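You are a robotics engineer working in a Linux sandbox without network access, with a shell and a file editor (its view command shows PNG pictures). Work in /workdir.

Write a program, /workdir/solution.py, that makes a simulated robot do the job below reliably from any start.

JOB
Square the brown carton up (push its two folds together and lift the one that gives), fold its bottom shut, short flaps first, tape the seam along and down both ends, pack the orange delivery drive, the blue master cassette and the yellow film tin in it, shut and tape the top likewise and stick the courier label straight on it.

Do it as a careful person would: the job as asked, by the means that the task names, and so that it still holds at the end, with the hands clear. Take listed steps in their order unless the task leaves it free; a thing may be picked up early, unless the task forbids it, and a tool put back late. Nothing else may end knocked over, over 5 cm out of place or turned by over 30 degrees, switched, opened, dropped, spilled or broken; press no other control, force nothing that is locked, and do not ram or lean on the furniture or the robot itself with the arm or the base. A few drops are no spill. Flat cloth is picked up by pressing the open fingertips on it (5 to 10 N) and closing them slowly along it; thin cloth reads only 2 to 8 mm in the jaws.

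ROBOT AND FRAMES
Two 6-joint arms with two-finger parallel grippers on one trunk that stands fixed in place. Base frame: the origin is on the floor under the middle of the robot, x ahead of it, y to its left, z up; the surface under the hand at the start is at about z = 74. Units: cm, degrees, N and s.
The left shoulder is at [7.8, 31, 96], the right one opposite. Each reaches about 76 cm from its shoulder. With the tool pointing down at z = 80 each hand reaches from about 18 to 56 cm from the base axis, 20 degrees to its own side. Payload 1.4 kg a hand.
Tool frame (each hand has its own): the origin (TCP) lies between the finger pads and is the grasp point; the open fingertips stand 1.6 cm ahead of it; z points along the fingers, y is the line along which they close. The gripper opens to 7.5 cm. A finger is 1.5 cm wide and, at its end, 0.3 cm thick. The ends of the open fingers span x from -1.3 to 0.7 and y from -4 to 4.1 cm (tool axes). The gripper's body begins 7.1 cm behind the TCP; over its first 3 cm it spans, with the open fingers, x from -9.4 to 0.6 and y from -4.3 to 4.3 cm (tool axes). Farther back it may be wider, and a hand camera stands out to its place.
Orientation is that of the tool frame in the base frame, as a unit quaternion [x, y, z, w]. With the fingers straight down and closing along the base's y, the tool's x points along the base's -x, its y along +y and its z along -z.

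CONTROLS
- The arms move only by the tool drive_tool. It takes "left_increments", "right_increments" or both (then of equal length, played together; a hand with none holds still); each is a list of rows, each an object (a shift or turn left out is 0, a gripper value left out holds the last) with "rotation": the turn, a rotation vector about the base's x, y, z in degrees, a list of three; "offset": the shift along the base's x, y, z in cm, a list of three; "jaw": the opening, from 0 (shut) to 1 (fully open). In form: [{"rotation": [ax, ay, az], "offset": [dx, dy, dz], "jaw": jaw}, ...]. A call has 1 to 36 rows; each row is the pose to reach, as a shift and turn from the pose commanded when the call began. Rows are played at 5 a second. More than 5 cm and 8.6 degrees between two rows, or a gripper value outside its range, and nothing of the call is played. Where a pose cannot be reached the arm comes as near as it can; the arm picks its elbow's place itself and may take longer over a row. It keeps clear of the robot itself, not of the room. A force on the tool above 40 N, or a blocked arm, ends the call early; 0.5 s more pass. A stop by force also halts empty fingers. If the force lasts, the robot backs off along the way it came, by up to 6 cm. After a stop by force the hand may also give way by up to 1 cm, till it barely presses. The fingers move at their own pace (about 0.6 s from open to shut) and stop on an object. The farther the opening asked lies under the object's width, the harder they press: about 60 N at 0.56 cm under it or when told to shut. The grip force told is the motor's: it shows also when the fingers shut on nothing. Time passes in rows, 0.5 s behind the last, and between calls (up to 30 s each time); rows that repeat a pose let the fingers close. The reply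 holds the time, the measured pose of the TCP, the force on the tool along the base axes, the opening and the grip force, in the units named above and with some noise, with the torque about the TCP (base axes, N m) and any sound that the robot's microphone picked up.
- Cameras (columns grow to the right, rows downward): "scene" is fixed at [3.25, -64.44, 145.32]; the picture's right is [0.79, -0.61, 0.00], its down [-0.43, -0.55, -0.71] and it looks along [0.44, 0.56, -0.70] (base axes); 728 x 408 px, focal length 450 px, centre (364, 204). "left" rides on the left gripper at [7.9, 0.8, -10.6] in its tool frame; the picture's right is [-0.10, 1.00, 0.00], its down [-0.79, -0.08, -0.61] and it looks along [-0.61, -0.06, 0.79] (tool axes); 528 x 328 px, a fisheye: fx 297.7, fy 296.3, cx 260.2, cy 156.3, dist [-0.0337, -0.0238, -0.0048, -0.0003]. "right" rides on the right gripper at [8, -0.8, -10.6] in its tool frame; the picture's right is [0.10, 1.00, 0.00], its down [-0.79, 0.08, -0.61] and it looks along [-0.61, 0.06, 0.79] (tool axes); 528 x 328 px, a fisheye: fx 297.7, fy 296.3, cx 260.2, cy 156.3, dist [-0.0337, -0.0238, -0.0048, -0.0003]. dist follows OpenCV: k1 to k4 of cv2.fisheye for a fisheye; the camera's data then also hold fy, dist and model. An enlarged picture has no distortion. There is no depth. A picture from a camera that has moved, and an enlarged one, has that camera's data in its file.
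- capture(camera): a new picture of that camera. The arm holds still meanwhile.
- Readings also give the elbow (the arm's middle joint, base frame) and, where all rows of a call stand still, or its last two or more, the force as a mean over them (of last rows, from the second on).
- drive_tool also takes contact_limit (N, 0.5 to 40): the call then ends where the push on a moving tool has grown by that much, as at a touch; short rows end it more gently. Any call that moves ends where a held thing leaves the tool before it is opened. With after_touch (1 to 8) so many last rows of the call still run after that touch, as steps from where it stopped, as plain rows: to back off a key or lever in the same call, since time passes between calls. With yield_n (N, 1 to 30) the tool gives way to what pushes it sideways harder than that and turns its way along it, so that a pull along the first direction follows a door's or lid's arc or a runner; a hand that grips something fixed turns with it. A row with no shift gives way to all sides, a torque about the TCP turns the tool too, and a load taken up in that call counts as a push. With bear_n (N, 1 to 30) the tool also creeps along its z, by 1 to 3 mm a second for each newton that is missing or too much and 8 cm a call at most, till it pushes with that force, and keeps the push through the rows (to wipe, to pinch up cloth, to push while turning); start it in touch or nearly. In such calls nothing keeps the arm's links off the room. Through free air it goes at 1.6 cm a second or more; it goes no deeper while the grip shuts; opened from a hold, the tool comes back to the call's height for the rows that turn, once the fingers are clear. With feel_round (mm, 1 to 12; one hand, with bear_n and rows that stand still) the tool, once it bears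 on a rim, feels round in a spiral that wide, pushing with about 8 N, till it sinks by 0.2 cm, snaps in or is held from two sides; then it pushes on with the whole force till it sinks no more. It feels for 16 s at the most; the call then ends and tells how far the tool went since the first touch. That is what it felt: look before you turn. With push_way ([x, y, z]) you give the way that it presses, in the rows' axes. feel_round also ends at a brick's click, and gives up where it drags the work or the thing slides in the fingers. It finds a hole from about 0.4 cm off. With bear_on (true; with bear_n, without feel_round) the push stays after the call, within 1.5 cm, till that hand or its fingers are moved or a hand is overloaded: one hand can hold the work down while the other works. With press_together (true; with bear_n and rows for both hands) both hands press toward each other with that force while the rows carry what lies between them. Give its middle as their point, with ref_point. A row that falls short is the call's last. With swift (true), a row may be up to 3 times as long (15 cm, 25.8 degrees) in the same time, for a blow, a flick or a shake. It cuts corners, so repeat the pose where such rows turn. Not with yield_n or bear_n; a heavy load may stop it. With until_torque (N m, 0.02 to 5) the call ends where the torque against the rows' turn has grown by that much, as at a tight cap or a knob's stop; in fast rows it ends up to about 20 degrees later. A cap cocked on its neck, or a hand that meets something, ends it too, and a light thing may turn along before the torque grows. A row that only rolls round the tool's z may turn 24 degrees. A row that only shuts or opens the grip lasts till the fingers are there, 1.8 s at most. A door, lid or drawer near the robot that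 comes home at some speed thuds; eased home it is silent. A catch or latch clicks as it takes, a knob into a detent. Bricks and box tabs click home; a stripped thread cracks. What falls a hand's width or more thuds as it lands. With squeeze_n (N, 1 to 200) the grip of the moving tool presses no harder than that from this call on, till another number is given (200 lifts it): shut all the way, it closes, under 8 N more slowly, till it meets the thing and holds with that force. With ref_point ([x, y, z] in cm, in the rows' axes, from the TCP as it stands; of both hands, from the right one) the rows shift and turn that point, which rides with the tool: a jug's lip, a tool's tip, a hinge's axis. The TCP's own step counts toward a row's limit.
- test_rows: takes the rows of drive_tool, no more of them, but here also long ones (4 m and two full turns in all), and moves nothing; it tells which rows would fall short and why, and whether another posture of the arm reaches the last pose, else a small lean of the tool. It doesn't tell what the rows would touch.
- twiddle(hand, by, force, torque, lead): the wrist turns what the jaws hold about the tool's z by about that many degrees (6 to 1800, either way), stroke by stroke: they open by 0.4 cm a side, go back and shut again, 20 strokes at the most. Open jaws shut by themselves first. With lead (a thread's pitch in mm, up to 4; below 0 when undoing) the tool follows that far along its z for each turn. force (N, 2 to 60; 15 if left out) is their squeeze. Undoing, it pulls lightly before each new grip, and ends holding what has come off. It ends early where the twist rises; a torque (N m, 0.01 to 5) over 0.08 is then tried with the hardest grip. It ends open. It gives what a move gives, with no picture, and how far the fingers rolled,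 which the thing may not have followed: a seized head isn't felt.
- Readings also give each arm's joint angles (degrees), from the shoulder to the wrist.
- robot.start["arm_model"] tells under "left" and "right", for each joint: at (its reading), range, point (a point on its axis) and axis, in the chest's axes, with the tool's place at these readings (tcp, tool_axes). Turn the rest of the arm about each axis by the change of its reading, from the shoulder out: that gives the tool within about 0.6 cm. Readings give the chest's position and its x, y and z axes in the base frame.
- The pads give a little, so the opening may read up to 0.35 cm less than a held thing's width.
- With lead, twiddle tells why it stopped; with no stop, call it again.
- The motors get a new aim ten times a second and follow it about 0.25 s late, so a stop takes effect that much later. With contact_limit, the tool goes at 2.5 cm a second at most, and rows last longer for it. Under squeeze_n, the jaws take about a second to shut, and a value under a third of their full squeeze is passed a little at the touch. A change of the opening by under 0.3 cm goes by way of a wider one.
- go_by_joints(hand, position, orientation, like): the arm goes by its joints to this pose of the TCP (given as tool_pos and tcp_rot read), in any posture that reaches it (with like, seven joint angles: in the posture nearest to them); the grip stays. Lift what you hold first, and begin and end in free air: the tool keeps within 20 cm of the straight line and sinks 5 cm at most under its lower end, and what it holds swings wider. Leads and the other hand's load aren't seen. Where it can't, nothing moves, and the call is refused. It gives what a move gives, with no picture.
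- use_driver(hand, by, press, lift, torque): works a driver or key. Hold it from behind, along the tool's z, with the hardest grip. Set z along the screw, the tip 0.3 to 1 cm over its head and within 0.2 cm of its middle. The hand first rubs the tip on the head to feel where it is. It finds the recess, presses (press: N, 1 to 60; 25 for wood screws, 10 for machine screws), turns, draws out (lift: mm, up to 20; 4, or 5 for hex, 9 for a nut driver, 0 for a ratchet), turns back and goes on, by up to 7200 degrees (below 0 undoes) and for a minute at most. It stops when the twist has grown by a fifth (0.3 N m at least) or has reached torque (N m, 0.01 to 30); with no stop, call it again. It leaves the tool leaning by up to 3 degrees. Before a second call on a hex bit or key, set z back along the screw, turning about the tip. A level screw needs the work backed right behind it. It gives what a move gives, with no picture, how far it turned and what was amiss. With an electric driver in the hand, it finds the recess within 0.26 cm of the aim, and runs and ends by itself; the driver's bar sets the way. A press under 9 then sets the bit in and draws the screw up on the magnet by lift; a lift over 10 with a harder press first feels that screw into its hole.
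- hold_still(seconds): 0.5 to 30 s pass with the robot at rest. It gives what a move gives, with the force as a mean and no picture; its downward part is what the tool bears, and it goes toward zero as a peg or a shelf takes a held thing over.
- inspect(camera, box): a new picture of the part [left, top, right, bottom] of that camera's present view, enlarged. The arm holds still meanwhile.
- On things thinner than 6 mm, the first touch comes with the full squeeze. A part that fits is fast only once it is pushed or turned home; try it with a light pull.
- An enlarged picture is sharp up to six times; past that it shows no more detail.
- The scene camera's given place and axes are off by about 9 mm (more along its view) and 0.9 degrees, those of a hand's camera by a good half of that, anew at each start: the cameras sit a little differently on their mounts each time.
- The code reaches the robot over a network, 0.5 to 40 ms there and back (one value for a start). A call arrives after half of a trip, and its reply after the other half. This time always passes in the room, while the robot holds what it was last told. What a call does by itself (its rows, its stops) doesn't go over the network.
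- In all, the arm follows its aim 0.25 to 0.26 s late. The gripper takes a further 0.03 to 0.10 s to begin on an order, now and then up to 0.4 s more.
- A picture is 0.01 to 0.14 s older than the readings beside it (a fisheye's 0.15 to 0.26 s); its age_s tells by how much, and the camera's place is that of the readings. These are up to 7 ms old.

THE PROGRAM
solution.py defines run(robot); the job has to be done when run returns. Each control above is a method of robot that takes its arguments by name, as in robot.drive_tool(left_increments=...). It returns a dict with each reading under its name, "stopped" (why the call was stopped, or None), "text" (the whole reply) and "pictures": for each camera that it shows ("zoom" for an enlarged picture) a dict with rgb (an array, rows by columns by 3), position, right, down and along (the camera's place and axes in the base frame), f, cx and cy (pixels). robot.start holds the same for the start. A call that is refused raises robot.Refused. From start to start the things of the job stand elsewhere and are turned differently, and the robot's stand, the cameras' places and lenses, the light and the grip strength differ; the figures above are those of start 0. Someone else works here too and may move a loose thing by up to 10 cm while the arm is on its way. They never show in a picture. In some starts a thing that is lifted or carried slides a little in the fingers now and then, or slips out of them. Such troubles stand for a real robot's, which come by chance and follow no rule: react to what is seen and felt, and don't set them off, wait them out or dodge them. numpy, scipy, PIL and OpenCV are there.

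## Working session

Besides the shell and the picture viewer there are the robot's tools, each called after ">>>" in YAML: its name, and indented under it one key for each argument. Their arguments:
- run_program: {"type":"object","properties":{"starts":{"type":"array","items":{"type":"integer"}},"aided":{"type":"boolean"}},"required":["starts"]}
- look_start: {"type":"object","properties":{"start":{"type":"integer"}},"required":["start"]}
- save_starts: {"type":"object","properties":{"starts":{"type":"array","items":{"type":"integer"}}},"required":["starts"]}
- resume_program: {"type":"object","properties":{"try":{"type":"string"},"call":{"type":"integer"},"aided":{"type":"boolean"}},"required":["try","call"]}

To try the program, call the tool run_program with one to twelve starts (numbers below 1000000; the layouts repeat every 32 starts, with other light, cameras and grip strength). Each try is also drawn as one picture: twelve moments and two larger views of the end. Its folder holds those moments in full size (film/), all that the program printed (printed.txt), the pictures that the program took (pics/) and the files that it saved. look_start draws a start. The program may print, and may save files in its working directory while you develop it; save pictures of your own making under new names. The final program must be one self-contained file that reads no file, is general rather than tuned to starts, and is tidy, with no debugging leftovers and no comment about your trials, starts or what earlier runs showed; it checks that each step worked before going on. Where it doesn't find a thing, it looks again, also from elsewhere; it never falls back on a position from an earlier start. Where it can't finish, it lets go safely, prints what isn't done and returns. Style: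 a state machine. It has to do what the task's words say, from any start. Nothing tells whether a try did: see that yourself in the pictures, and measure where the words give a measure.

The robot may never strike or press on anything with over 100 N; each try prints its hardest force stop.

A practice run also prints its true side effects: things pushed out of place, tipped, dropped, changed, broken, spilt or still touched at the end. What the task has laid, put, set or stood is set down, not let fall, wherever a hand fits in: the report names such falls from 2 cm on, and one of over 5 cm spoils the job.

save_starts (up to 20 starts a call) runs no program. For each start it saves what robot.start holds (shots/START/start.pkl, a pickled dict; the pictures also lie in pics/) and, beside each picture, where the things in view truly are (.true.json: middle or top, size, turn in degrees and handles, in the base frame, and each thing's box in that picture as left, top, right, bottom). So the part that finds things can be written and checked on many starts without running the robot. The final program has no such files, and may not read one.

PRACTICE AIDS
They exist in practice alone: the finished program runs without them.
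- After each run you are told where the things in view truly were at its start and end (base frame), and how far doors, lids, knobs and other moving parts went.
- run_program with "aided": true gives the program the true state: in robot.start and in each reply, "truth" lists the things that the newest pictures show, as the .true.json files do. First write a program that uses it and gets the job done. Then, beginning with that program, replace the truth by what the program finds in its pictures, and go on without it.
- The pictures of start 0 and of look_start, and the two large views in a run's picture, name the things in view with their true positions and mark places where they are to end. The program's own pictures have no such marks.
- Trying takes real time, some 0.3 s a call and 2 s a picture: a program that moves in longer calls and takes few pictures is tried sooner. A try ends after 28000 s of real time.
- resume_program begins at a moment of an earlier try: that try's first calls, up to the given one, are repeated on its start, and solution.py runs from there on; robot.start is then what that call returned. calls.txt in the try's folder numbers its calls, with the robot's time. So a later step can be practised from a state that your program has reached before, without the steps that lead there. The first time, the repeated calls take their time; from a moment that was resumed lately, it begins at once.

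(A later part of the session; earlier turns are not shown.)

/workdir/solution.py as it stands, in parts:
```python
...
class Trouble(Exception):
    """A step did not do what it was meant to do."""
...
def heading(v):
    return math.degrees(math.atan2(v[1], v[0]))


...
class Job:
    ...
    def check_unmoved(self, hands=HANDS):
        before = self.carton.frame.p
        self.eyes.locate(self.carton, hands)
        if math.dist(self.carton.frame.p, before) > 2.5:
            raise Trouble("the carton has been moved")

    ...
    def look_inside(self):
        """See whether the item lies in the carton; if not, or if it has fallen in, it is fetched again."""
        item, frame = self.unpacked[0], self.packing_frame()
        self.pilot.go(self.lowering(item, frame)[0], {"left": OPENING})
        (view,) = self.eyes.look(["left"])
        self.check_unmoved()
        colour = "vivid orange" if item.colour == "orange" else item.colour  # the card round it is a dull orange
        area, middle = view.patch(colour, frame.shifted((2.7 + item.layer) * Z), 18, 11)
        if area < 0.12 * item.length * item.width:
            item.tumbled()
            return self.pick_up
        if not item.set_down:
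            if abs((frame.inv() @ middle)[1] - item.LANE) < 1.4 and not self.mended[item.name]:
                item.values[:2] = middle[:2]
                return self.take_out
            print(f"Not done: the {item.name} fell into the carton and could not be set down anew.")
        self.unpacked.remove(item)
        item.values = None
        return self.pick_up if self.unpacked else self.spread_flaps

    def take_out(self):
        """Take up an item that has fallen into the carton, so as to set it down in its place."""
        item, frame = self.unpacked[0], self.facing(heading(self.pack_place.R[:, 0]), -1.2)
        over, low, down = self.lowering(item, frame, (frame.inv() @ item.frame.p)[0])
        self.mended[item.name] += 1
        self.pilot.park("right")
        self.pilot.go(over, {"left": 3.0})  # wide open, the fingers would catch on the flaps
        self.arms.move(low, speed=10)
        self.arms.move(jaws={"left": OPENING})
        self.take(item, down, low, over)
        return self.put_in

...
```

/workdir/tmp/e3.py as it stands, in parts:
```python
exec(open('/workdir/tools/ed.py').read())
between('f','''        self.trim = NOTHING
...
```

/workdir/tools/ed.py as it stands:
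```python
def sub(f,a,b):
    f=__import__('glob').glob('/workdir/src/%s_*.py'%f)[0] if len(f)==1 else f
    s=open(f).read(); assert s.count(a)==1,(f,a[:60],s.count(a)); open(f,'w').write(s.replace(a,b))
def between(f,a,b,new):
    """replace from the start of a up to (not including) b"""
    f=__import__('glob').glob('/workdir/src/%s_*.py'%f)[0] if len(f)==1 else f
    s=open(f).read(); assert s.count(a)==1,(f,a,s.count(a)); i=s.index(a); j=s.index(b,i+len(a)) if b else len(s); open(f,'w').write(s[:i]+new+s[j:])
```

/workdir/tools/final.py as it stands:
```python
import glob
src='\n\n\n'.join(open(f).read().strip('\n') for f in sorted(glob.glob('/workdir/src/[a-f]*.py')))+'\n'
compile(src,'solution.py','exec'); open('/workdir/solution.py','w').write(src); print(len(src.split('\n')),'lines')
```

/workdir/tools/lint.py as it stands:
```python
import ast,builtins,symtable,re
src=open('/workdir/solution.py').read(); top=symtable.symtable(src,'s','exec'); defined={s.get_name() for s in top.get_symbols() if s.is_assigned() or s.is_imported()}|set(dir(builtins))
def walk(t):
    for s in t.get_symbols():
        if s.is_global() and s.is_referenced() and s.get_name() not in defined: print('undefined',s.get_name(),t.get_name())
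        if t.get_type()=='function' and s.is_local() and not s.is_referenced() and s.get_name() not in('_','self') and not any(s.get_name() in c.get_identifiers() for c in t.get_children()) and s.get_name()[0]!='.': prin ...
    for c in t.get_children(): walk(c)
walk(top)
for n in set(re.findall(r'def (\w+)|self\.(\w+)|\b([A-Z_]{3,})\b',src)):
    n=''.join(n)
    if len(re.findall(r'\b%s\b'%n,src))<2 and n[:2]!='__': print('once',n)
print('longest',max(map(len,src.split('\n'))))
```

```bash
cd /workdir && python3 - <<'E'
exec(open('tools/ed.py').read())
sub('f',"heading(self.pack_place.R[:, 0]), -1.2)","heading(self.pack_place.R[:, 0]), -1.4)")
sub('f',"< 1.4 and not self.mended[item.name]:","< 1.4 and self.mended[item.name] < 2:")
sub('f',"before) > 2.5:\n            raise Trouble(\"the carton has","before) > 2.2:\n            raise Trouble(\"the carton has")
E
python3 tools/final.py && python3 tools/lint.py | grep -v unused; cp solution.py old/final_089.py; cp -r src old/src_089
```

```text
2179 lines
once INTER_NEAREST
once BORDER_CONSTANT
longest 140
```

>>> run_program:
  starts: [300,301,302,303,304,305,306,307,308,309,310,311]

```text
start 300: the program ran to its end; ended at 887 s after 622 calls; force stops 0; side effects: none; picture: runs/089_start300/film.png
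truly, at the start (base frame, cm): orange delivery drive middle [38.6, 14.6, 75.0], turned -168.0 degrees; brown carton inside top [42.5, -6.9, 80.8], turned -94.0 degrees; blue master cassette middle [49.5, 10.2, 74.8], turned -102.0 degrees; yellow film tin middle [58.3, 9.6, 75.0], turned -57.0 degrees; courier label middle [69.3, 10.1, 81.5], turned -83.0 degrees; brown carton back bottom flap middle [37.6, -19.6, 75.0], turned to 0.0 degrees (shut 90.0, open 0.0); brown carton right bottom flap middle [37.7, -23.1, 74.4], turned to -0.0 degrees (shut 90.0, open 0.0); brown carton back wall middle [45.7, -20.2, 75.0], turned to 178.0 degrees (shut 90.0, open 0.0); brown carton front bottom flap middle [38.6, -6.6, 74.2], turned to 0.0 degrees (shut 90.0, open 0.0); brown carton right wall middle [45.4, -23.7, 74.4], turned to 2.0 degrees (shut 90.0, open 0.0); brown carton left bottom flap middle [39.2, -3.2, 74.8], turned to 0.0 degrees (shut 90.0, open 0.0); brown carton left wall middle [46.9, -3.8, 74.8], turned to 2.0 degrees (shut 90.0, open 0.0); brown carton back top flap middle [53.8, -20.9, 75.0], turned to 0.0 degrees (shut 90.0, open 0.0); brown carton right top flap middle [53.1, -24.3, 74.4], turned to -0.0 degrees (shut 90.0, open 0.0); brown carton front top flap middle [54.8, -7.9, 74.2], turned to 0.0 degrees (shut 90.0, open 0.0); brown carton left top flap middle [54.7, -4.4, 74.8], turned to 0.0 degrees (shut 90.0, open 0.0)
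truly, at the end (base frame, cm): brown carton middle [41.2, -10.7, 79.0], turned 157.0 degrees; courier label middle [44.8, -4.3, 84.0], turned -112.0 degrees; red tape gun middle [53.0, -44.3, 76.9], turned 0.0 degrees; brown carton front top flap middle [42.4, -7.7, 83.8], turned to 90.2 degrees (shut 90.0, open 0.0); brown carton left top flap middle [49.9, -7.2, 83.4], turned to 89.9 degrees (shut 90.0, open 0.0); brown carton right top flap middle [37.3, -1.8, 83.4], turned to 89.9 degrees (shut 90.0, open 0.0); brown carton front bottom flap middle [42.4, -7.7, 74.2], turned to 90.0 degrees (shut 90.0, open 0.0); yellow t-shirt middle [57.8, 56.3, 77.2], its own corners (two of the hem, then the upper outer ends) [[55.4, 53.6, 74.1], [56.4, 59.4, 74.1], [54.9, 65.4, 74.1], [62.4, 51.6, 74.1]], the middle of its top edge [59.0, 58.0, 79.8], 20% lying open; brown carton left wall middle [53.0, -8.4, 79.0], turned to 88.8 degrees (shut 90.0, open 0.0); brown carton back top flap middle [44.8, -1.4, 83.8], turned to 90.3 degrees (shut 90.0, open 0.0); brown carton right wall middle [34.2, -0.6, 79.0], turned to 88.8 degrees (shut 90.0, open 0.0); brown carton back wall middle [46.1, 1.7, 79.0], turned to 91.2 degrees (shut 90.0, open 0.0)
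truly, parts that move: brown carton back bottom flap turns from 90 (shut) to 0 (open) degrees: 0 at the start, -0.4 to 90.6 on the way, 90 at the end; brown carton right bottom flap turns from 90 (shut) to 0 (open) degrees: -0 at the start, -0 to 158 on the way, 89.9 at the end; brown carton back wall turns from 90 (shut) to 0 (open) degrees: 178 at the start, 67.6 to 178 on the way, 91.2 at the end; brown carton front bottom flap turns from 90 (shut) to 0 (open) degrees: 0 at the start, -2.7 to 90.6 on the way, 90 at the end; brown carton right wall turns from 90 (shut) to 0 (open) degrees: 2 at the start, 2 to 112.4 on the way, 88.8 at the end; brown carton left bottom flap turns from 90 (shut) to 0 (open) degrees: 0 at the start, 0 to 159.5 on the way, 89.7 at the end; brown carton left wall turns from 90 (shut) to 0 (open) degrees: 2 at the start, 2 to 112.4 on the way, 88.8 at the end; brown carton back top flap turns from 90 (shut) to 0 (open) degrees: 0 at the start, -1.2 to 90.4 on the way, 90.3 at the end

start 301: the program ran to its end; ended at 825 s after 601 calls; force stops 0; side effects: none; picture: runs/089_start301/film.png
truly, at the start (base frame, cm): brown carton middle [40.9, -4.3, 74.2], turned -82.0 degrees; orange delivery drive middle [53.6, 27.8, 75.0], turned -125.0 degrees; brown carton inside top [36.7, -4.9, 80.8], turned -82.0 degrees; blue master cassette middle [40.1, 17.4, 74.8], turned -180.0 degrees; yellow film tin middle [42.9, 26.2, 75.0], turned -175.0 degrees; courier label middle [63.9, 27.0, 81.5], turned -88.0 degrees; brown carton left bottom flap middle [32.7, -1.9, 74.8], turned to 0.0 degrees (shut 90.0, open 0.0); brown carton front bottom flap middle [32.8, -5.4, 74.2], turned to 0.0 degrees (shut 90.0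, open 0.0); brown carton left wall middle [40.4, -0.9, 74.8], turned to 2.0 degrees (shut 90.0, open 0.0); brown carton back bottom flap middle [34.5, -18.3, 75.0], turned to 0.0 degrees (shut 90.0, open 0.0); brown carton back wall middle [42.6, -17.2, 75.0], turned to 178.0 degrees (shut 90.0, open 0.0); brown carton right bottom flap middle [35.4, -21.7, 74.4], turned to -0.0 degrees (shut 90.0, open 0.0); brown carton left top flap middle [48.1, 0.2, 74.8], turned to 0.0 degrees (shut 90.0, open 0.0); brown carton front top flap middle [48.9, -3.3, 74.2], turned to 0.0 degrees (shut 90.0, open 0.0); brown carton right wall middle [43.1, -20.7, 74.4], turned to 2.0 degrees (shut 90.0, open 0.0); brown carton back top flap middle [50.7, -16.1, 75.0], turned to 0.0 degrees (shut 90.0, open 0.0)
truly, at the end (base frame, cm): brown carton middle [41.1, -9.6, 79.0], turned 154.0 degrees; courier label middle [45.2, -3.9, 84.0], turned -116.0 degrees; red tape gun middle [45.8, -33.8, 76.9], turned 0.0 degrees; brown carton front top flap middle [42.5, -6.7, 83.8], turned to 90.3 degrees (shut 90.0, open 0.0); brown carton left top flap middle [50.1, -6.6, 83.4], turned to 89.9 degrees (shut 90.0, open 0.0); brown carton right top flap middle [37.8, -0.6, 83.4], turned to 89.9 degrees (shut 90.0, open 0.0); brown carton front bottom flap middle [42.5, -6.7, 74.2], turned to 90.0 degrees (shut 90.0, open 0.0); brown carton left wall middle [53.1, -8.0, 79.0], turned to 89.1 degrees (shut 90.0, open 0.0); brown carton back top flap middle [45.3, -0.5, 83.8], turned to 90.3 degrees (shut 90.0, open 0.0); brown carton right wall middle [34.8, 0.9, 79.0], turned to 89.1 degrees (shut 90.0, open 0.0); label feeder middle [67.2, 27.1, 77.7], turned -88.0 degrees; yellow t-shirt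 middle [52.8, 66.3, 77.2], its own corners (two of the hem, then the upper outer ends) [[50.4, 63.6, 74.1], [51.4, 69.4, 74.1], [49.9, 75.4, 74.1], [57.4, 61.6, 74.1]], the middle of its top edge [54.0, 68.0, 79.8], 20% lying open; brown carton back wall middle [46.8, 2.5, 79.0], turned to 90.9 degrees (shut 90.0, open 0.0)
truly, parts that move: brown carton left bottom flap turns from 90 (shut) to 0 (open) degrees: 0 at the start, 0 to 159.3 on the way, 89.8 at the end; brown carton front bottom flap turns from 90 (shut) to 0 (open) degrees: 0 at the start, -2.4 to 90.6 on the way, 90 at the end; brown carton left wall turns from 90 (shut) to 0 (open) degrees: 2 at the start, 2 to 112.9 on the way, 89.1 at the end; brown carton back bottom flap turns from 90 (shut) to 0 (open) degrees: 0 at the start, -1.7 to 90.6 on the way, 90.1 at the end; brown carton back wall turns from 90 (shut) to 0 (open) degrees: 178 at the start, 67.1 to 178 on the way, 90.9 at the end; brown carton right bottom flap turns from 90 (shut) to 0 (open) degrees: -0 at the start, -0 to 158.2 on the way, 89.8 at the end; brown carton left top flap turns from 90 (shut) to 0 (open) degrees: 0 at the start, 0 to 157.3 on the way, 89.9 at the end; brown carton front top flap turns from 90 (shut) to 0 (open) degrees: 0 at the start, -1.6 to 90.4 on the way, 90.3 at the end

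start 302: the program ran to its end; ended at 842 s after 598 calls; force stops 0; side effects: none; picture: runs/089_start302/film.png
truly, at the start (base frame, cm): brown carton middle [39.8, -14.3, 74.2], turned -108.0 degrees; orange delivery drive middle [42.7, 17.4, 75.0], turned 93.0 degrees; brown carton inside top [35.8, -13.0, 80.8], turned -108.0 degrees; blue master cassette middle [49.1, 5.3, 74.8], turned -117.0 degrees; yellow film tin middle [61.7, 2.5, 75.0], turned 89.0 degrees; courier label middle [63.0, 17.0, 81.5], turned -69.0 degrees; brown carton left bottom flap middle [33.6, -8.6, 74.8], turned to 0.0 degrees (shut 90.0, open 0.0); brown carton front bottom flap middle [32.1, -11.8, 74.2], turned to 0.0 degrees (shut 90.0, open 0.0); brown carton left wall middle [40.9, -11.0, 74.8], turned to 2.0 degrees (shut 90.0, open 0.0); brown carton back bottom flap middle [28.0, -24.1, 75.0], turned to 0.0 degrees (shut 90.0, open 0.0); brown carton back wall middle [35.8, -26.7, 75.0], turned to 178.0 degrees (shut 90.0, open 0.0); brown carton right bottom flap middle [27.3, -27.6, 74.4], turned to -0.0 degrees (shut 90.0, open 0.0); brown carton left top flap middle [48.3, -13.4, 74.8], turned to 0.0 degrees (shut 90.0, open 0.0); brown carton front top flap middle [47.5, -16.8, 74.2], turned to 0.0 degrees (shut 90.0, open 0.0); brown carton right wall middle [34.7, -30.0, 74.4], turned to 2.0 degrees (shut 90.0, open 0.0); brown carton back top flap middle [43.5, -29.2, 75.0], turned to 0.0 degrees (shut 90.0, open 0.0)
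truly, at the end (base frame, cm): brown carton middle [41.4, -10.0, 79.0], turned 156.0 degrees; courier label middle [45.2, -4.1, 84.0], turned -113.0 degrees; red tape gun middle [48.1, -43.5, 76.9], turned 15.0 degrees; brown carton front top flap middle [42.7, -7.0, 83.8], turned to 90.3 degrees (shut 90.0, open 0.0); yellow t-shirt middle [52.8, 56.3, 77.2], its own corners (two of the hem, then the upper outer ends) [[50.4, 53.6, 74.1], [51.4, 59.4, 74.1], [49.9, 65.4, 74.1], [57.4, 51.6, 74.1]], the middle of its top edge [54.0, 58.0, 79.8], 20% lying open; brown carton right top flap middle [37.8, -1.0, 83.4], turned to 89.9 degrees (shut 90.0, open 0.0); brown carton front bottom flap middle [42.7, -7.0, 74.2], turned to 90.0 degrees (shut 90.0, open 0.0); brown carton left wall middle [53.3, -8.1, 79.0], turned to 89.1 degrees (shut 90.0, open 0.0); brown carton back top flap middle [45.4, -0.8, 83.8], turned to 90.3 degrees (shut 90.0, open 0.0); brown carton right wall middle [34.8, 0.3, 79.0], turned to 89.1 degrees (shut 90.0, open 0.0); brown carton back wall middle [46.7, 2.2, 79.0], turned to 90.9 degrees (shut 90.0, open 0.0); label feeder middle [66.1, 18.2, 77.7], turned -69.0 degrees
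truly, parts that move: brown carton left bottom flap turns from 90 (shut) to 0 (open) degrees: 0 at the start, 0 to 158.9 on the way, 89.8 at the end; brown carton front bottom flap turns from 90 (shut) to 0 (open) degrees: 0 at the start, -2.6 to 90.7 on the way, 90 at the end; brown carton left wall turns from 90 (shut) to 0 (open) degrees: 2 at the start, 2 to 113.3 on the way, 89.1 at the end; brown carton back bottom flap turns from 90 (shut) to 0 (open) degrees: 0 at the start, -2.4 to 90.7 on the way, 90 at the end; brown carton back wall turns from 90 (shut) to 0 (open) degrees: 178 at the start, 66.7 to 178 on the way, 90.9 at the end; brown carton right bottom flap turns from 90 (shut) to 0 (open) degrees: -0 at the start, -0 to 158.3 on the way, 89.7 at the end; brown carton left top flap turns from 90 (shut) to 0 (open) degrees: 0 at the start, 0 to 157.3 on the way, 89.9 at the end; brown carton front top flap turns from 90 (shut) to 0 (open) degrees: 0 at the start, -1.4 to 90.4 on the way, 90.3 at the end

start 303: the program ran to its end; ended at 988 s after 704 calls; force stops 0; side effects: none; picture: runs/089_start303/film.png
truly, at the start (base frame, cm): brown carton middle [43.5, -7.0, 74.2], turned -63.0 degrees; orange delivery drive middle [35.7, 20.0, 75.0], turned -57.0 degrees; brown carton inside top [39.8, -8.9, 80.8], turned -63.0 degrees; blue master cassette middle [47.2, 24.7, 74.8], turned 168.0 degrees; yellow film tin middle [49.4, 11.1, 75.0], turned 46.0 degrees; courier label middle [64.0, 22.1, 81.5], turned -100.0 degrees; brown carton left bottom flap middle [35.0, -7.4, 74.8], turned to 0.0 degrees (shut 90.0, open 0.0); brown carton front bottom flap middle [36.3, -10.7, 74.2], turned to 0.0 degrees (shut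 90.0, open 0.0); brown carton left wall middle [41.9, -3.9, 74.8], turned to 2.0 degrees (shut 90.0, open 0.0); brown carton back bottom flap middle [42.1, -22.3, 75.0], turned to 0.0 degrees (shut 90.0, open 0.0); brown carton left top flap middle [48.8, -0.4, 74.8], turned to 0.0 degrees (shut 90.0, open 0.0); brown carton front top flap middle [50.8, -3.4, 74.2], turned to 0.0 degrees (shut 90.0, open 0.0); brown carton back wall middle [49.4, -18.6, 75.0], turned to 178.0 degrees (shut 90.0, open 0.0); brown carton right bottom flap middle [44.1, -25.3, 74.4], turned to -0.0 degrees (shut 90.0, open 0.0); yellow t-shirt middle [52.8, 61.3, 77.2], its own corners (two of the hem, then the upper outer ends) [[50.4, 58.6, 74.1], [51.4, 64.4, 74.1], [49.9, 70.4, 74.1], [57.4, 56.6, 74.1]], the middle of its top edge [54.0, 63.0, 79.8], 20% lying open; brown carton back top flap middle [56.6, -15.0, 75.0], turned to 0.0 degrees (shut 90.0, open 0.0)
truly, at the end (base frame, cm): brown carton middle [46.1, 1.8, 79.0], turned -27.0 degrees; courier label middle [44.1, -4.9, 84.0], turned -116.0 degrees; red tape gun middle [47.6, -37.3, 76.9], turned 2.0 degrees; brown carton back wall middle [40.6, -10.4, 79.0], turned to 93.0 degrees (shut 90.0, open 0.0); brown carton back top flap middle [42.1, -7.5, 83.8], turned to 90.2 degrees (shut 90.0, open 0.0); brown carton back bottom flap middle [42.1, -7.5, 74.2], turned to 90.0 degrees (shut 90.0, open 0.0); brown carton left top flap middle [37.3, -1.1, 83.4], turned to 90.0 degrees (shut 90.0, open 0.0); brown carton right wall middle [52.4, -8.9, 79.0], turned to 87.0 degrees (shut 90.0, open 0.0); yellow t-shirt middle [52.8, 61.3, 77.2], its own corners (two of the hem, then the upper outer ends) [[50.4, 58.6, 74.1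], [51.4, 64.4, 74.1], [49.9, 70.4, 74.1], [57.4, 56.6, 74.1]], the middle of its top edge [54.0, 63.0, 79.8], 20% lying open; brown carton front top flap middle [44.6, -1.2, 83.8], turned to 90.3 degrees (shut 90.0, open 0.0); brown carton left wall middle [34.2, 0.3, 79.0], turned to 87.0 degrees (shut 90.0, open 0.0); label feeder middle [67.2, 21.5, 77.7], turned -100.0 degrees
truly, parts that move: brown carton left bottom flap turns from 90 (shut) to 0 (open) degrees: 0 at the start, 0 to 158.3 on the way, 90 at the end; brown carton front bottom flap turns from 90 (shut) to 0 (open) degrees: 0 at the start, -2.4 to 90.6 on the way, 90 at the end; brown carton left wall turns from 90 (shut) to 0 (open) degrees: 2 at the start, 2 to 112.4 on the way, 87 at the end; brown carton back bottom flap turns from 90 (shut) to 0 (open) degrees: 0 at the start, -3.6 to 90.7 on the way, 90 at the end; brown carton left top flap turns from 90 (shut) to 0 (open) degrees: 0 at the start, 0 to 159.2 on the way, 90 at the end; brown carton front top flap turns from 90 (shut) to 0 (open) degrees: 0 at the start, -1.2 to 90.4 on the way, 90.3 at the end; brown carton back wall turns from 90 (shut) to 0 (open) degrees: 178 at the start, 67.6 to 178 on the way, 93 at the end; brown carton right bottom flap turns from 90 (shut) to 0 (open) degrees: -0 at the start, -0 to 158.3 on the way, 89.8 at the end
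take_gun: stopped in row 6 (right hand): the held thing left the tool; the commanded pose is now the measured one
tape: a pose was out of reach

start 304: the program ran to its end; ended at 1029 s after 728 calls; force stops 0; side effects: none; picture: runs/089_start304/film.png
truly, at the start (base frame, cm): brown carton middle [43.2, -15.5, 74.2], turned -72.0 degrees; orange delivery drive middle [41.0, 5.1, 75.0], turned -91.0 degrees; brown carton inside top [39.2, -16.8, 80.8], turned -72.0 degrees; blue master cassette middle [53.7, 4.3, 74.8], turned 177.0 degrees; yellow film tin middle [63.1, -10.2, 75.0], turned -53.0 degrees; courier label middle [65.0, 14.9, 81.5], turned -96.0 degrees; brown carton front bottom flap middle [35.5, -18.0, 74.2], turned to 0.0 degrees (shut 90.0, open 0.0); brown carton back bottom flap middle [39.5, -30.4, 75.0], turned to 0.0 degrees (shut 90.0, open 0.0); brown carton left bottom flap middle [34.7, -14.5, 74.8], turned to 0.0 degrees (shut 90.0, open 0.0); brown carton left wall middle [42.1, -12.1, 74.8], turned to 2.0 degrees (shut 90.0, open 0.0); brown carton back wall middle [47.2, -27.8, 75.0], turned to 178.0 degrees (shut 90.0, open 0.0); brown carton left top flap middle [49.5, -9.7, 74.8], turned to 0.0 degrees (shut 90.0, open 0.0); brown carton front top flap middle [50.9, -13.0, 74.2], turned to 0.0 degrees (shut 90.0, open 0.0); brown carton back top flap middle [54.9, -25.3, 75.0], turned to 0.0 degrees (shut 90.0, open 0.0); yellow t-shirt middle [57.8, 51.3, 77.2], its own corners (two of the hem, then the upper outer ends) [[55.4, 48.6, 74.1], [56.4, 54.4, 74.1], [54.9, 60.4, 74.1], [62.4, 46.6, 74.1]], the middle of its top edge [59.0, 53.0, 79.8], 20% lying open; red tape gun middle [52.7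, -47.4, 76.9], turned -4.0 degrees
truly, at the end (base frame, cm): brown carton middle [40.9, -10.6, 79.0], turned 155.0 degrees; courier label middle [44.5, -4.6, 84.0], turned -115.0 degrees; red tape gun middle [53.0, -48.0, 76.9], turned -4.0 degrees; brown carton front top flap middle [42.3, -7.6, 83.8], turned to 90.3 degrees (shut 90.0, open 0.0); yellow t-shirt middle [57.8, 51.3, 77.2], its own corners (two of the hem, then the upper outer ends) [[55.4, 48.6, 74.1], [56.4, 54.4, 74.1], [54.9, 60.4, 74.1], [62.4, 46.6, 74.1]], the middle of its top edge [59.0, 53.0, 79.8], 20% lying open; brown carton left top flap middle [49.9, -7.5, 83.4], turned to 90.0 degrees (shut 90.0, open 0.0); brown carton right top flap middle [37.5, -1.6, 83.4], turned to 90.0 degrees (shut 90.0, open 0.0); brown carton front bottom flap middle [42.3, -7.6, 74.2], turned to 90.0 degrees (shut 90.0, open 0.0); brown carton left wall middle [52.9, -8.9, 79.0], turned to 89.2 degrees (shut 90.0, open 0.0); brown carton back top flap middle [45.1, -1.5, 83.8], turned to 90.3 degrees (shut 90.0, open 0.0); brown carton right wall middle [34.5, -0.2, 79.0], turned to 89.2 degrees (shut 90.0, open 0.0); brown carton back wall middle [46.5, 1.5, 79.0], turned to 90.8 degrees (shut 90.0, open 0.0)
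truly, parts that move: brown carton front bottom flap turns from 90 (shut) to 0 (open) degrees: 0 at the start, -1.7 to 90.7 on the way, 90 at the end; brown carton back bottom flap turns from 90 (shut) to 0 (open) degrees: 0 at the start, -3.2 to 90.7 on the way, 90 at the end; brown carton left bottom flap turns from 90 (shut) to 0 (open) degrees: 0 at the start, 0 to 158.4 on the way, 89.7 at the end; brown carton left wall turns from 90 (shut) to 0 (open) degrees: 2 at the start, 2 to 112.7 on the way, 89.2 at the end; brown carton back wall turns from 90 (shut) to 0 (open) degrees: 178 at the start, 67.3 to 178 on the way, 90.8 at the end; brown carton left top flap turns from 90 (shut) to 0 (open) degrees: 0 at the start, 0 to 156.2 on the way, 90 at the end; brown carton front top flap turns from 90 (shut) to 0 (open) degrees: 0 at the start, -1.5 to 90.5 on the way, 90.3 at the end; brown carton back top flap turns from 90 (shut) to 0 (open) degrees: 0 at the start, -1.6 to 90.5 on the way, 90.3 at the end
tape: stopped in row 1 (right hand): the held thing left the tool; the commanded pose is now the measured one
pick_up: stopped in row 3 (left hand): the held thing left the tool; the commanded pose is now the measured one

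start 305: the program ran to its end; ended at 981 s after 674 calls; force stops 0; side effects: none; picture: runs/089_start305/film.png
truly, at the start (base frame, cm): brown carton middle [50.0, -9.6, 74.2], turned -125.0 degrees; orange delivery drive middle [45.3, 10.0, 75.0], turned -76.0 degrees; brown carton inside top [46.6, -7.1, 80.8], turned -125.0 degrees; blue master cassette middle [55.5, 26.7, 74.8], turned -11.0 degrees; yellow film tin middle [43.4, 28.8, 75.0], turned 146.0 degrees; courier label middle [57.6, 10.7, 81.5], turned -91.0 degrees; brown carton back bottom flap middle [35.9, -15.5, 75.0], turned to 0.0 degrees (shut 90.0, open 0.0); brown carton right bottom flap middle [34.2, -18.6, 74.4], turned to -0.0 degrees (shut 90.0, open 0.0); brown carton front bottom flap middle [43.4, -4.9, 74.2], turned to 0.0 degrees (shut 90.0, open 0.0); brown carton back wall middle [42.5, -20.2, 75.0], turned to 178.0 degrees (shut 90.0, open 0.0); brown carton left bottom flap middle [45.7, -2.2, 74.8], turned to 0.0 degrees (shut 90.0, open 0.0); brown carton right wall middle [40.5, -23.1, 74.4], turned to 2.0 degrees (shut 90.0, open 0.0); yellow t-shirt middle [57.8, 61.3, 77.2], its own corners (two of the hem, then the upper outer ends) [[55.4, 58.6, 74.1], [56.4, 64.4, 74.1], [54.9, 70.4, 74.1], [62.4, 56.6, 74.1]], the middle of its top edge [59.0, 63.0, 79.8], 20% lying open; brown carton left wall middle [52.0, -6.7, 74.8], turned to 2.0 degrees (shut 90.0, open 0.0); brown carton back top flap middle [49.2, -24.9, 75.0], turned to 0.0 degrees (shut 90.0, open 0.0); brown carton front top flap middle [56.7, -14.3, 74.2], turned to 0.0 degrees (shut 90.0, open 0.0)
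truly, at the end (base frame, cm): brown carton middle [46.8, 1.3, 79.0], turned -27.0 degrees; courier label middle [45.0, -5.1, 84.0], turned -116.0 degrees; red tape gun middle [52.0, -40.1, 76.9], turned 9.0 degrees; brown carton back wall middle [41.5, -10.9, 79.0], turned to 93.0 degrees (shut 90.0, open 0.0); brown carton back top flap middle [42.9, -7.9, 83.8], turned to 90.2 degrees (shut 90.0, open 0.0); brown carton right top flap middle [50.2, -8.0, 83.4], turned to 90.9 degrees (shut 90.0, open 0.0); brown carton back bottom flap middle [42.9, -7.9, 74.2], turned to 90.0 degrees (shut 90.0, open 0.0); brown carton left top flap middle [38.1, -1.6, 83.4], turned to 90.0 degrees (shut 90.0, open 0.0); brown carton right wall middle [53.3, -9.3, 79.0], turned to 87.0 degrees (shut 90.0, open 0.0); brown carton front top flap middle [45.4, -1.6, 83.8], turned to 90.3 degrees (shut 90.0, open 0.0); brown carton left wall middle [35.0, -0.2, 79.0], turned to 87.0 degrees (shut 90.0, open 0.0); yellow t-shirt middle [57.8, 61.3, 77.2], its own corners (two of the hem, then the upper outer ends) [[55.4, 58.6, 74.1], [56.4, 64.4, 74.1], [54.9, 70.4, 74.1], [62.4, 56.6, 74.1]], the middle of its top edge [59.0, 63.0, 79.8], 20% lying open; label feeder middle [60.9, 10.6, 77.7], turned -91.0 degrees
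truly, parts that move: brown carton back bottom flap turns from 90 (shut) to 0 (open) degrees: 0 at the start, -1.6 to 90.7 on the way, 90 at the end; brown carton right bottom flap turns from 90 (shut) to 0 (open) degrees: -0 at the start, -0 to 157.9 on the way, 89.7 at the end; brown carton front bottom flap turns from 90 (shut) to 0 (open) degrees: 0 at the start, -1.9 to 90.6 on the way, 90 at the end; brown carton back wall turns from 90 (shut) to 0 (open) degrees: 178 at the start, 68.2 to 178 on the way, 93 at the end; brown carton left bottom flap turns from 90 (shut) to 0 (open) degrees: 0 at the start, 0 to 160 on the way, 89.7 at the end; brown carton right wall turns from 90 (shut) to 0 (open) degrees: 2 at the start, 2 to 93.9 on the way, 87 at the end; brown carton left wall turns from 90 (shut) to 0 (open) degrees: 2 at the start, 2 to 111.8 on the way, 87 at the end; brown carton back top flap turns from 90 (shut) to 0 (open) degrees: 0 at the start, -1.4 to 90.4 on the way, 90.2 at the end
square_up: the carton did not open

start 306: the program ran to its end; ended at 865 s after 613 calls; force stops 0; side effects: none; picture: runs/089_start306/film.png
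truly, at the start (base frame, cm): brown carton middle [42.8, -12.0, 74.2], turned -125.0 degrees; orange delivery drive middle [62.5, -17.0, 75.0], turned -87.0 degrees; brown carton inside top [39.4, -9.6, 80.8], turned -125.0 degrees; blue master cassette middle [40.9, 9.3, 74.8], turned -180.0 degrees; yellow film tin middle [52.8, 3.9, 75.0], turned -71.0 degrees; courier label middle [63.8, 6.7, 81.5], turned -104.0 degrees; brown carton back wall middle [35.4, -22.6, 75.0], turned to 178.0 degrees (shut 90.0, open 0.0); brown carton back bottom flap middle [28.7, -18.0, 75.0], turned to 0.0 degrees (shut 90.0, open 0.0); brown carton right wall middle [33.3, -25.5, 74.4], turned to 2.0 degrees (shut 90.0, open 0.0); brown carton right bottom flap middle [27.0, -21.1, 74.4], turned to -0.0 degrees (shut 90.0, open 0.0); brown carton back top flap middle [42.0, -27.3, 75.0], turned to 0.0 degrees (shut 90.0, open 0.0); brown carton right top flap middle [39.7, -30.0, 74.4], turned to -0.0 degrees (shut 90.0, open 0.0); brown carton front bottom flap middle [36.2, -7.3, 74.2], turned to 0.0 degrees (shut 90.0, open 0.0); brown carton left wall middle [44.9, -9.1, 74.8], turned to 2.0 degrees (shut 90.0, open 0.0); brown carton left bottom flap middle [38.5, -4.7, 74.8], turned to 0.0 degrees (shut 90.0, open 0.0); brown carton front top flap middle [49.5, -16.7, 74.2], turned to 0.0 degrees (shut 90.0, open 0.0)
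truly, at the end (base frame, cm): brown carton middle [40.7, -9.7, 79.0], turned 154.0 degrees; courier label middle [44.1, -4.0, 84.0], turned -116.0 degrees; yellow t-shirt middle [52.8, 46.3, 77.2], its own corners (two of the hem, then the upper outer ends) [[50.4, 43.6, 74.1], [51.4, 49.4, 74.1], [49.9, 55.4, 74.1], [57.4, 41.6, 74.1]], the middle of its top edge [54.0, 48.0, 79.8], 20% lying open; red tape gun middle [45.7, -54.1, 76.9], turned 12.0 degrees; brown carton front top flap middle [42.2, -6.7, 83.8], turned to 90.3 degrees (shut 90.0, open 0.0); brown carton left top flap middle [49.4, -6.7, 83.4], turned to 90.0 degrees (shut 90.0, open 0.0); brown carton front bottom flap middle [42.2, -6.7, 74.2], turned to 90.0 degrees (shut 90.0, open 0.0); brown carton left wall middle [52.5, -8.0, 79.0], turned to 87.0 degrees (shut 90.0, open 0.0); brown carton right top flap middle [37.3, -0.4, 83.3], turned to 91.2 degrees (shut 90.0, open 0.0); brown carton right wall middle [34.2, 1.0, 79.0], turned to 87.0 degrees (shut 90.0, open 0.0); brown carton back top flap middle [44.5, -0.4, 83.8], turned to 90.3 degrees (shut 90.0, open 0.0); brown carton back wall middle [46.0, 2.6, 79.0], turned to 93.0 degrees (shut 90.0, open 0.0)
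truly, parts that move: brown carton back wall turns from 90 (shut) to 0 (open) degrees: 178 at the start, 68.5 to 178 on the way, 93 at the end; brown carton back bottom flap turns from 90 (shut) to 0 (open) degrees: 0 at the start, -2.5 to 90.7 on the way, 90 at the end; brown carton right wall turns from 90 (shut) to 0 (open) degrees: 2 at the start, 2 to 111.5 on the way, 87 at the end; brown carton right bottom flap turns from 90 (shut) to 0 (open) degrees: -0 at the start, -0 to 157.5 on the way, 93.8 at the end; brown carton back top flap turns from 90 (shut) to 0 (open) degrees: 0 at the start, -1.9 to 90.4 on the way, 90.3 at the end; brown carton right top flap turns from 90 (shut) to 0 (open) degrees: -0 at the start, -0 to 158.5 on the way, 91.2 at the end; brown carton front bottom flap turns from 90 (shut) to 0 (open) degrees: 0 at the start, -4.2 to 90.7 on the way, 90 at the end; brown carton left wall turns from 90 (shut) to 0 (open) degrees: 2 at the start, 2 to 111.5 on the way, 87 at the end

start 307: the program ran to its end; ended at 842 s after 599 calls; force stops 0; side effects: none; picture: runs/089_start307/film.png
truly, at the start (base frame, cm): brown carton middle [39.7, -12.6, 74.2], turned -86.0 degrees; orange delivery drive middle [36.0, 5.2, 75.0], turned -98.0 degrees; brown carton inside top [35.5, -12.9, 80.8], turned -86.0 degrees; blue master cassette middle [50.9, 22.6, 74.8], turned 40.0 degrees; yellow film tin middle [48.9, 3.6, 75.0], turned 77.0 degrees; courier label middle [66.9, 10.0, 81.5], turned -80.0 degrees; brown carton back bottom flap middle [32.5, -26.1, 75.0], turned to 0.0 degrees (shut 90.0, open 0.0); brown carton front bottom flap middle [31.6, -13.1, 74.2], turned to 0.0 degrees (shut 90.0, open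 0.0); brown carton back wall middle [40.6, -25.6, 75.0], turned to 178.0 degrees (shut 90.0, open 0.0); brown carton left bottom flap middle [31.8, -9.6, 74.8], turned to 0.0 degrees (shut 90.0, open 0.0); brown carton left wall middle [39.5, -9.1, 74.8], turned to 2.0 degrees (shut 90.0, open 0.0); brown carton back top flap middle [48.7, -25.0, 75.0], turned to 0.0 degrees (shut 90.0, open 0.0); brown carton front top flap middle [47.8, -12.0, 74.2], turned to 0.0 degrees (shut 90.0, open 0.0); brown carton left top flap middle [47.2, -8.6, 74.8], turned to 0.0 degrees (shut 90.0, open 0.0); red tape gun middle [46.5, -43.0, 76.9], turned -7.0 degrees; yellow t-shirt middle [52.8, 56.3, 77.2], its own corners (two of the hem, then the upper outer ends) [[50.4, 53.6, 74.1], [51.4, 59.4, 74.1], [49.9, 65.4, 74.1], [57.4, 51.6, 74.1]], the middle of its top edge [54.0, 58.0, 79.8], 20% lying open
truly, at the end (base frame, cm): brown carton middle [41.0, -10.1, 79.0], turned 154.0 degrees; courier label middle [44.9, -4.0, 84.0], turned -115.0 degrees; red tape gun middle [46.5, -43.1, 76.9], turned -7.0 degrees; brown carton front top flap middle [42.4, -7.1, 83.8], turned to 90.3 degrees (shut 90.0, open 0.0); yellow t-shirt middle [52.8, 56.3, 77.2], its own corners (two of the hem, then the upper outer ends) [[50.4, 53.6, 74.1], [51.4, 59.4, 74.1], [49.9, 65.4, 74.1], [57.4, 51.6, 74.1]], the middle of its top edge [54.0, 58.0, 79.8], 20% lying open; brown carton front bottom flap middle [42.4, -7.1, 74.2], turned to 90.0 degrees (shut 90.0, open 0.0); brown carton right top flap middle [37.5, -0.8, 83.3], turned to 91.5 degrees (shut 90.0, open 0.0); brown carton left wall middle [52.8, -8.4, 79.0], turned to 87.0 degrees (shut 90.0, open 0.0); brown carton right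 wall middle [34.5, 0.5, 79.0], turned to 87.0 degrees (shut 90.0, open 0.0); brown carton back top flap middle [44.8, -0.8, 83.8], turned to 90.3 degrees (shut 90.0, open 0.0); brown carton back wall middle [46.3, 2.2, 79.0], turned to 93.0 degrees (shut 90.0, open 0.0)
truly, parts that move: brown carton back bottom flap turns from 90 (shut) to 0 (open) degrees: 0 at the start, -2 to 90.7 on the way, 90 at the end; brown carton front bottom flap turns from 90 (shut) to 0 (open) degrees: 0 at the start, -4.5 to 90.7 on the way, 90 at the end; brown carton back wall turns from 90 (shut) to 0 (open) degrees: 178 at the start, 67.3 to 178 on the way, 93 at the end; brown carton left bottom flap turns from 90 (shut) to 0 (open) degrees: 0 at the start, 0 to 158.8 on the way, 89.7 at the end; brown carton left wall turns from 90 (shut) to 0 (open) degrees: 2 at the start, 2 to 112.7 on the way, 87 at the end; brown carton back top flap turns from 90 (shut) to 0 (open) degrees: 0 at the start, -1.5 to 90.4 on the way, 90.3 at the end; brown carton front top flap turns from 90 (shut) to 0 (open) degrees: 0 at the start, -1.5 to 90.4 on the way, 90.3 at the end; brown carton left top flap turns from 90 (shut) to 0 (open) degrees: 0 at the start, 0 to 156.2 on the way, 89.9 at the end

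start 308: the program ran to its end; ended at 841 s after 594 calls; force stops 0; side effects: none; picture: runs/089_start308/film.png
truly, at the start (base frame, cm): brown carton middle [41.3, -2.5, 74.2], turned -104.0 degrees; orange delivery drive middle [34.1, 15.5, 75.0], turned -81.0 degrees; brown carton inside top [37.2, -1.5, 80.8], turned -104.0 degrees; blue master cassette middle [45.4, 19.5, 74.8], turned 59.0 degrees; yellow film tin middle [61.5, 0.3, 75.0], turned 178.0 degrees; courier label middle [61.1, 19.4, 81.5], turned -117.0 degrees; brown carton back bottom flap middle [30.3, -13.1, 75.0], turned to 0.0 degrees (shut 90.0, open 0.0); brown carton right bottom flap middle [29.8, -16.6, 74.4], turned to -0.0 degrees (shut 90.0, open 0.0); brown carton back wall middle [38.2, -15.1, 75.0], turned to 178.0 degrees (shut 90.0, open 0.0); brown carton right wall middle [37.3, -18.5, 74.4], turned to 2.0 degrees (shut 90.0, open 0.0); brown carton front bottom flap middle [33.4, -0.5, 74.2], turned to 0.0 degrees (shut 90.0, open 0.0); brown carton left bottom flap middle [34.7, 2.8, 74.8], turned to 0.0 degrees (shut 90.0, open 0.0); brown carton back top flap middle [46.1, -17.0, 75.0], turned to 0.0 degrees (shut 90.0, open 0.0); brown carton left wall middle [42.2, 0.9, 74.8], turned to 2.0 degrees (shut 90.0, open 0.0); brown carton right top flap middle [44.9, -20.3, 74.4], turned to -0.0 degrees (shut 90.0, open 0.0); brown carton front top flap middle [49.2, -4.4, 74.2], turned to 0.0 degrees (shut 90.0, open 0.0)
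truly, at the end (base frame, cm): brown carton middle [41.0, -10.1, 79.0], turned 156.0 degrees; courier label middle [44.8, -4.3, 84.0], turned -112.0 degrees; red tape gun middle [48.7, -41.4, 76.9], turned 1.0 degrees; brown carton front top flap middle [42.4, -7.0, 83.8], turned to 90.4 degrees (shut 90.0, open 0.0); yellow t-shirt middle [52.8, 61.3, 77.2], its own corners (two of the hem, then the upper outer ends) [[50.4, 58.6, 74.1], [51.4, 64.4, 74.1], [49.9, 70.4, 74.1], [57.4, 56.6, 74.1]], the middle of its top edge [54.0, 63.0, 79.8], 20% lying open; brown carton right top flap middle [37.4, -1.0, 83.4], turned to 90.1 degrees (shut 90.0, open 0.0); brown carton front bottom flap middle [42.4, -7.0, 74.2], turned to 90.0 degrees (shut 90.0, open 0.0); brown carton left wall middle [52.9, -8.1, 79.0], turned to 89.0 degrees (shut 90.0, open 0.0); brown carton right wall middle [34.4, 0.3, 79.0], turned to 89.0 degrees (shut 90.0, open 0.0); brown carton back top flap middle [45.0, -0.8, 83.8], turned to 90.3 degrees (shut 90.0, open 0.0); brown carton back wall middle [46.3, 2.2, 79.0], turned to 91.0 degrees (shut 90.0, open 0.0); label feeder middle [64.1, 17.9, 77.7], turned -117.0 degrees
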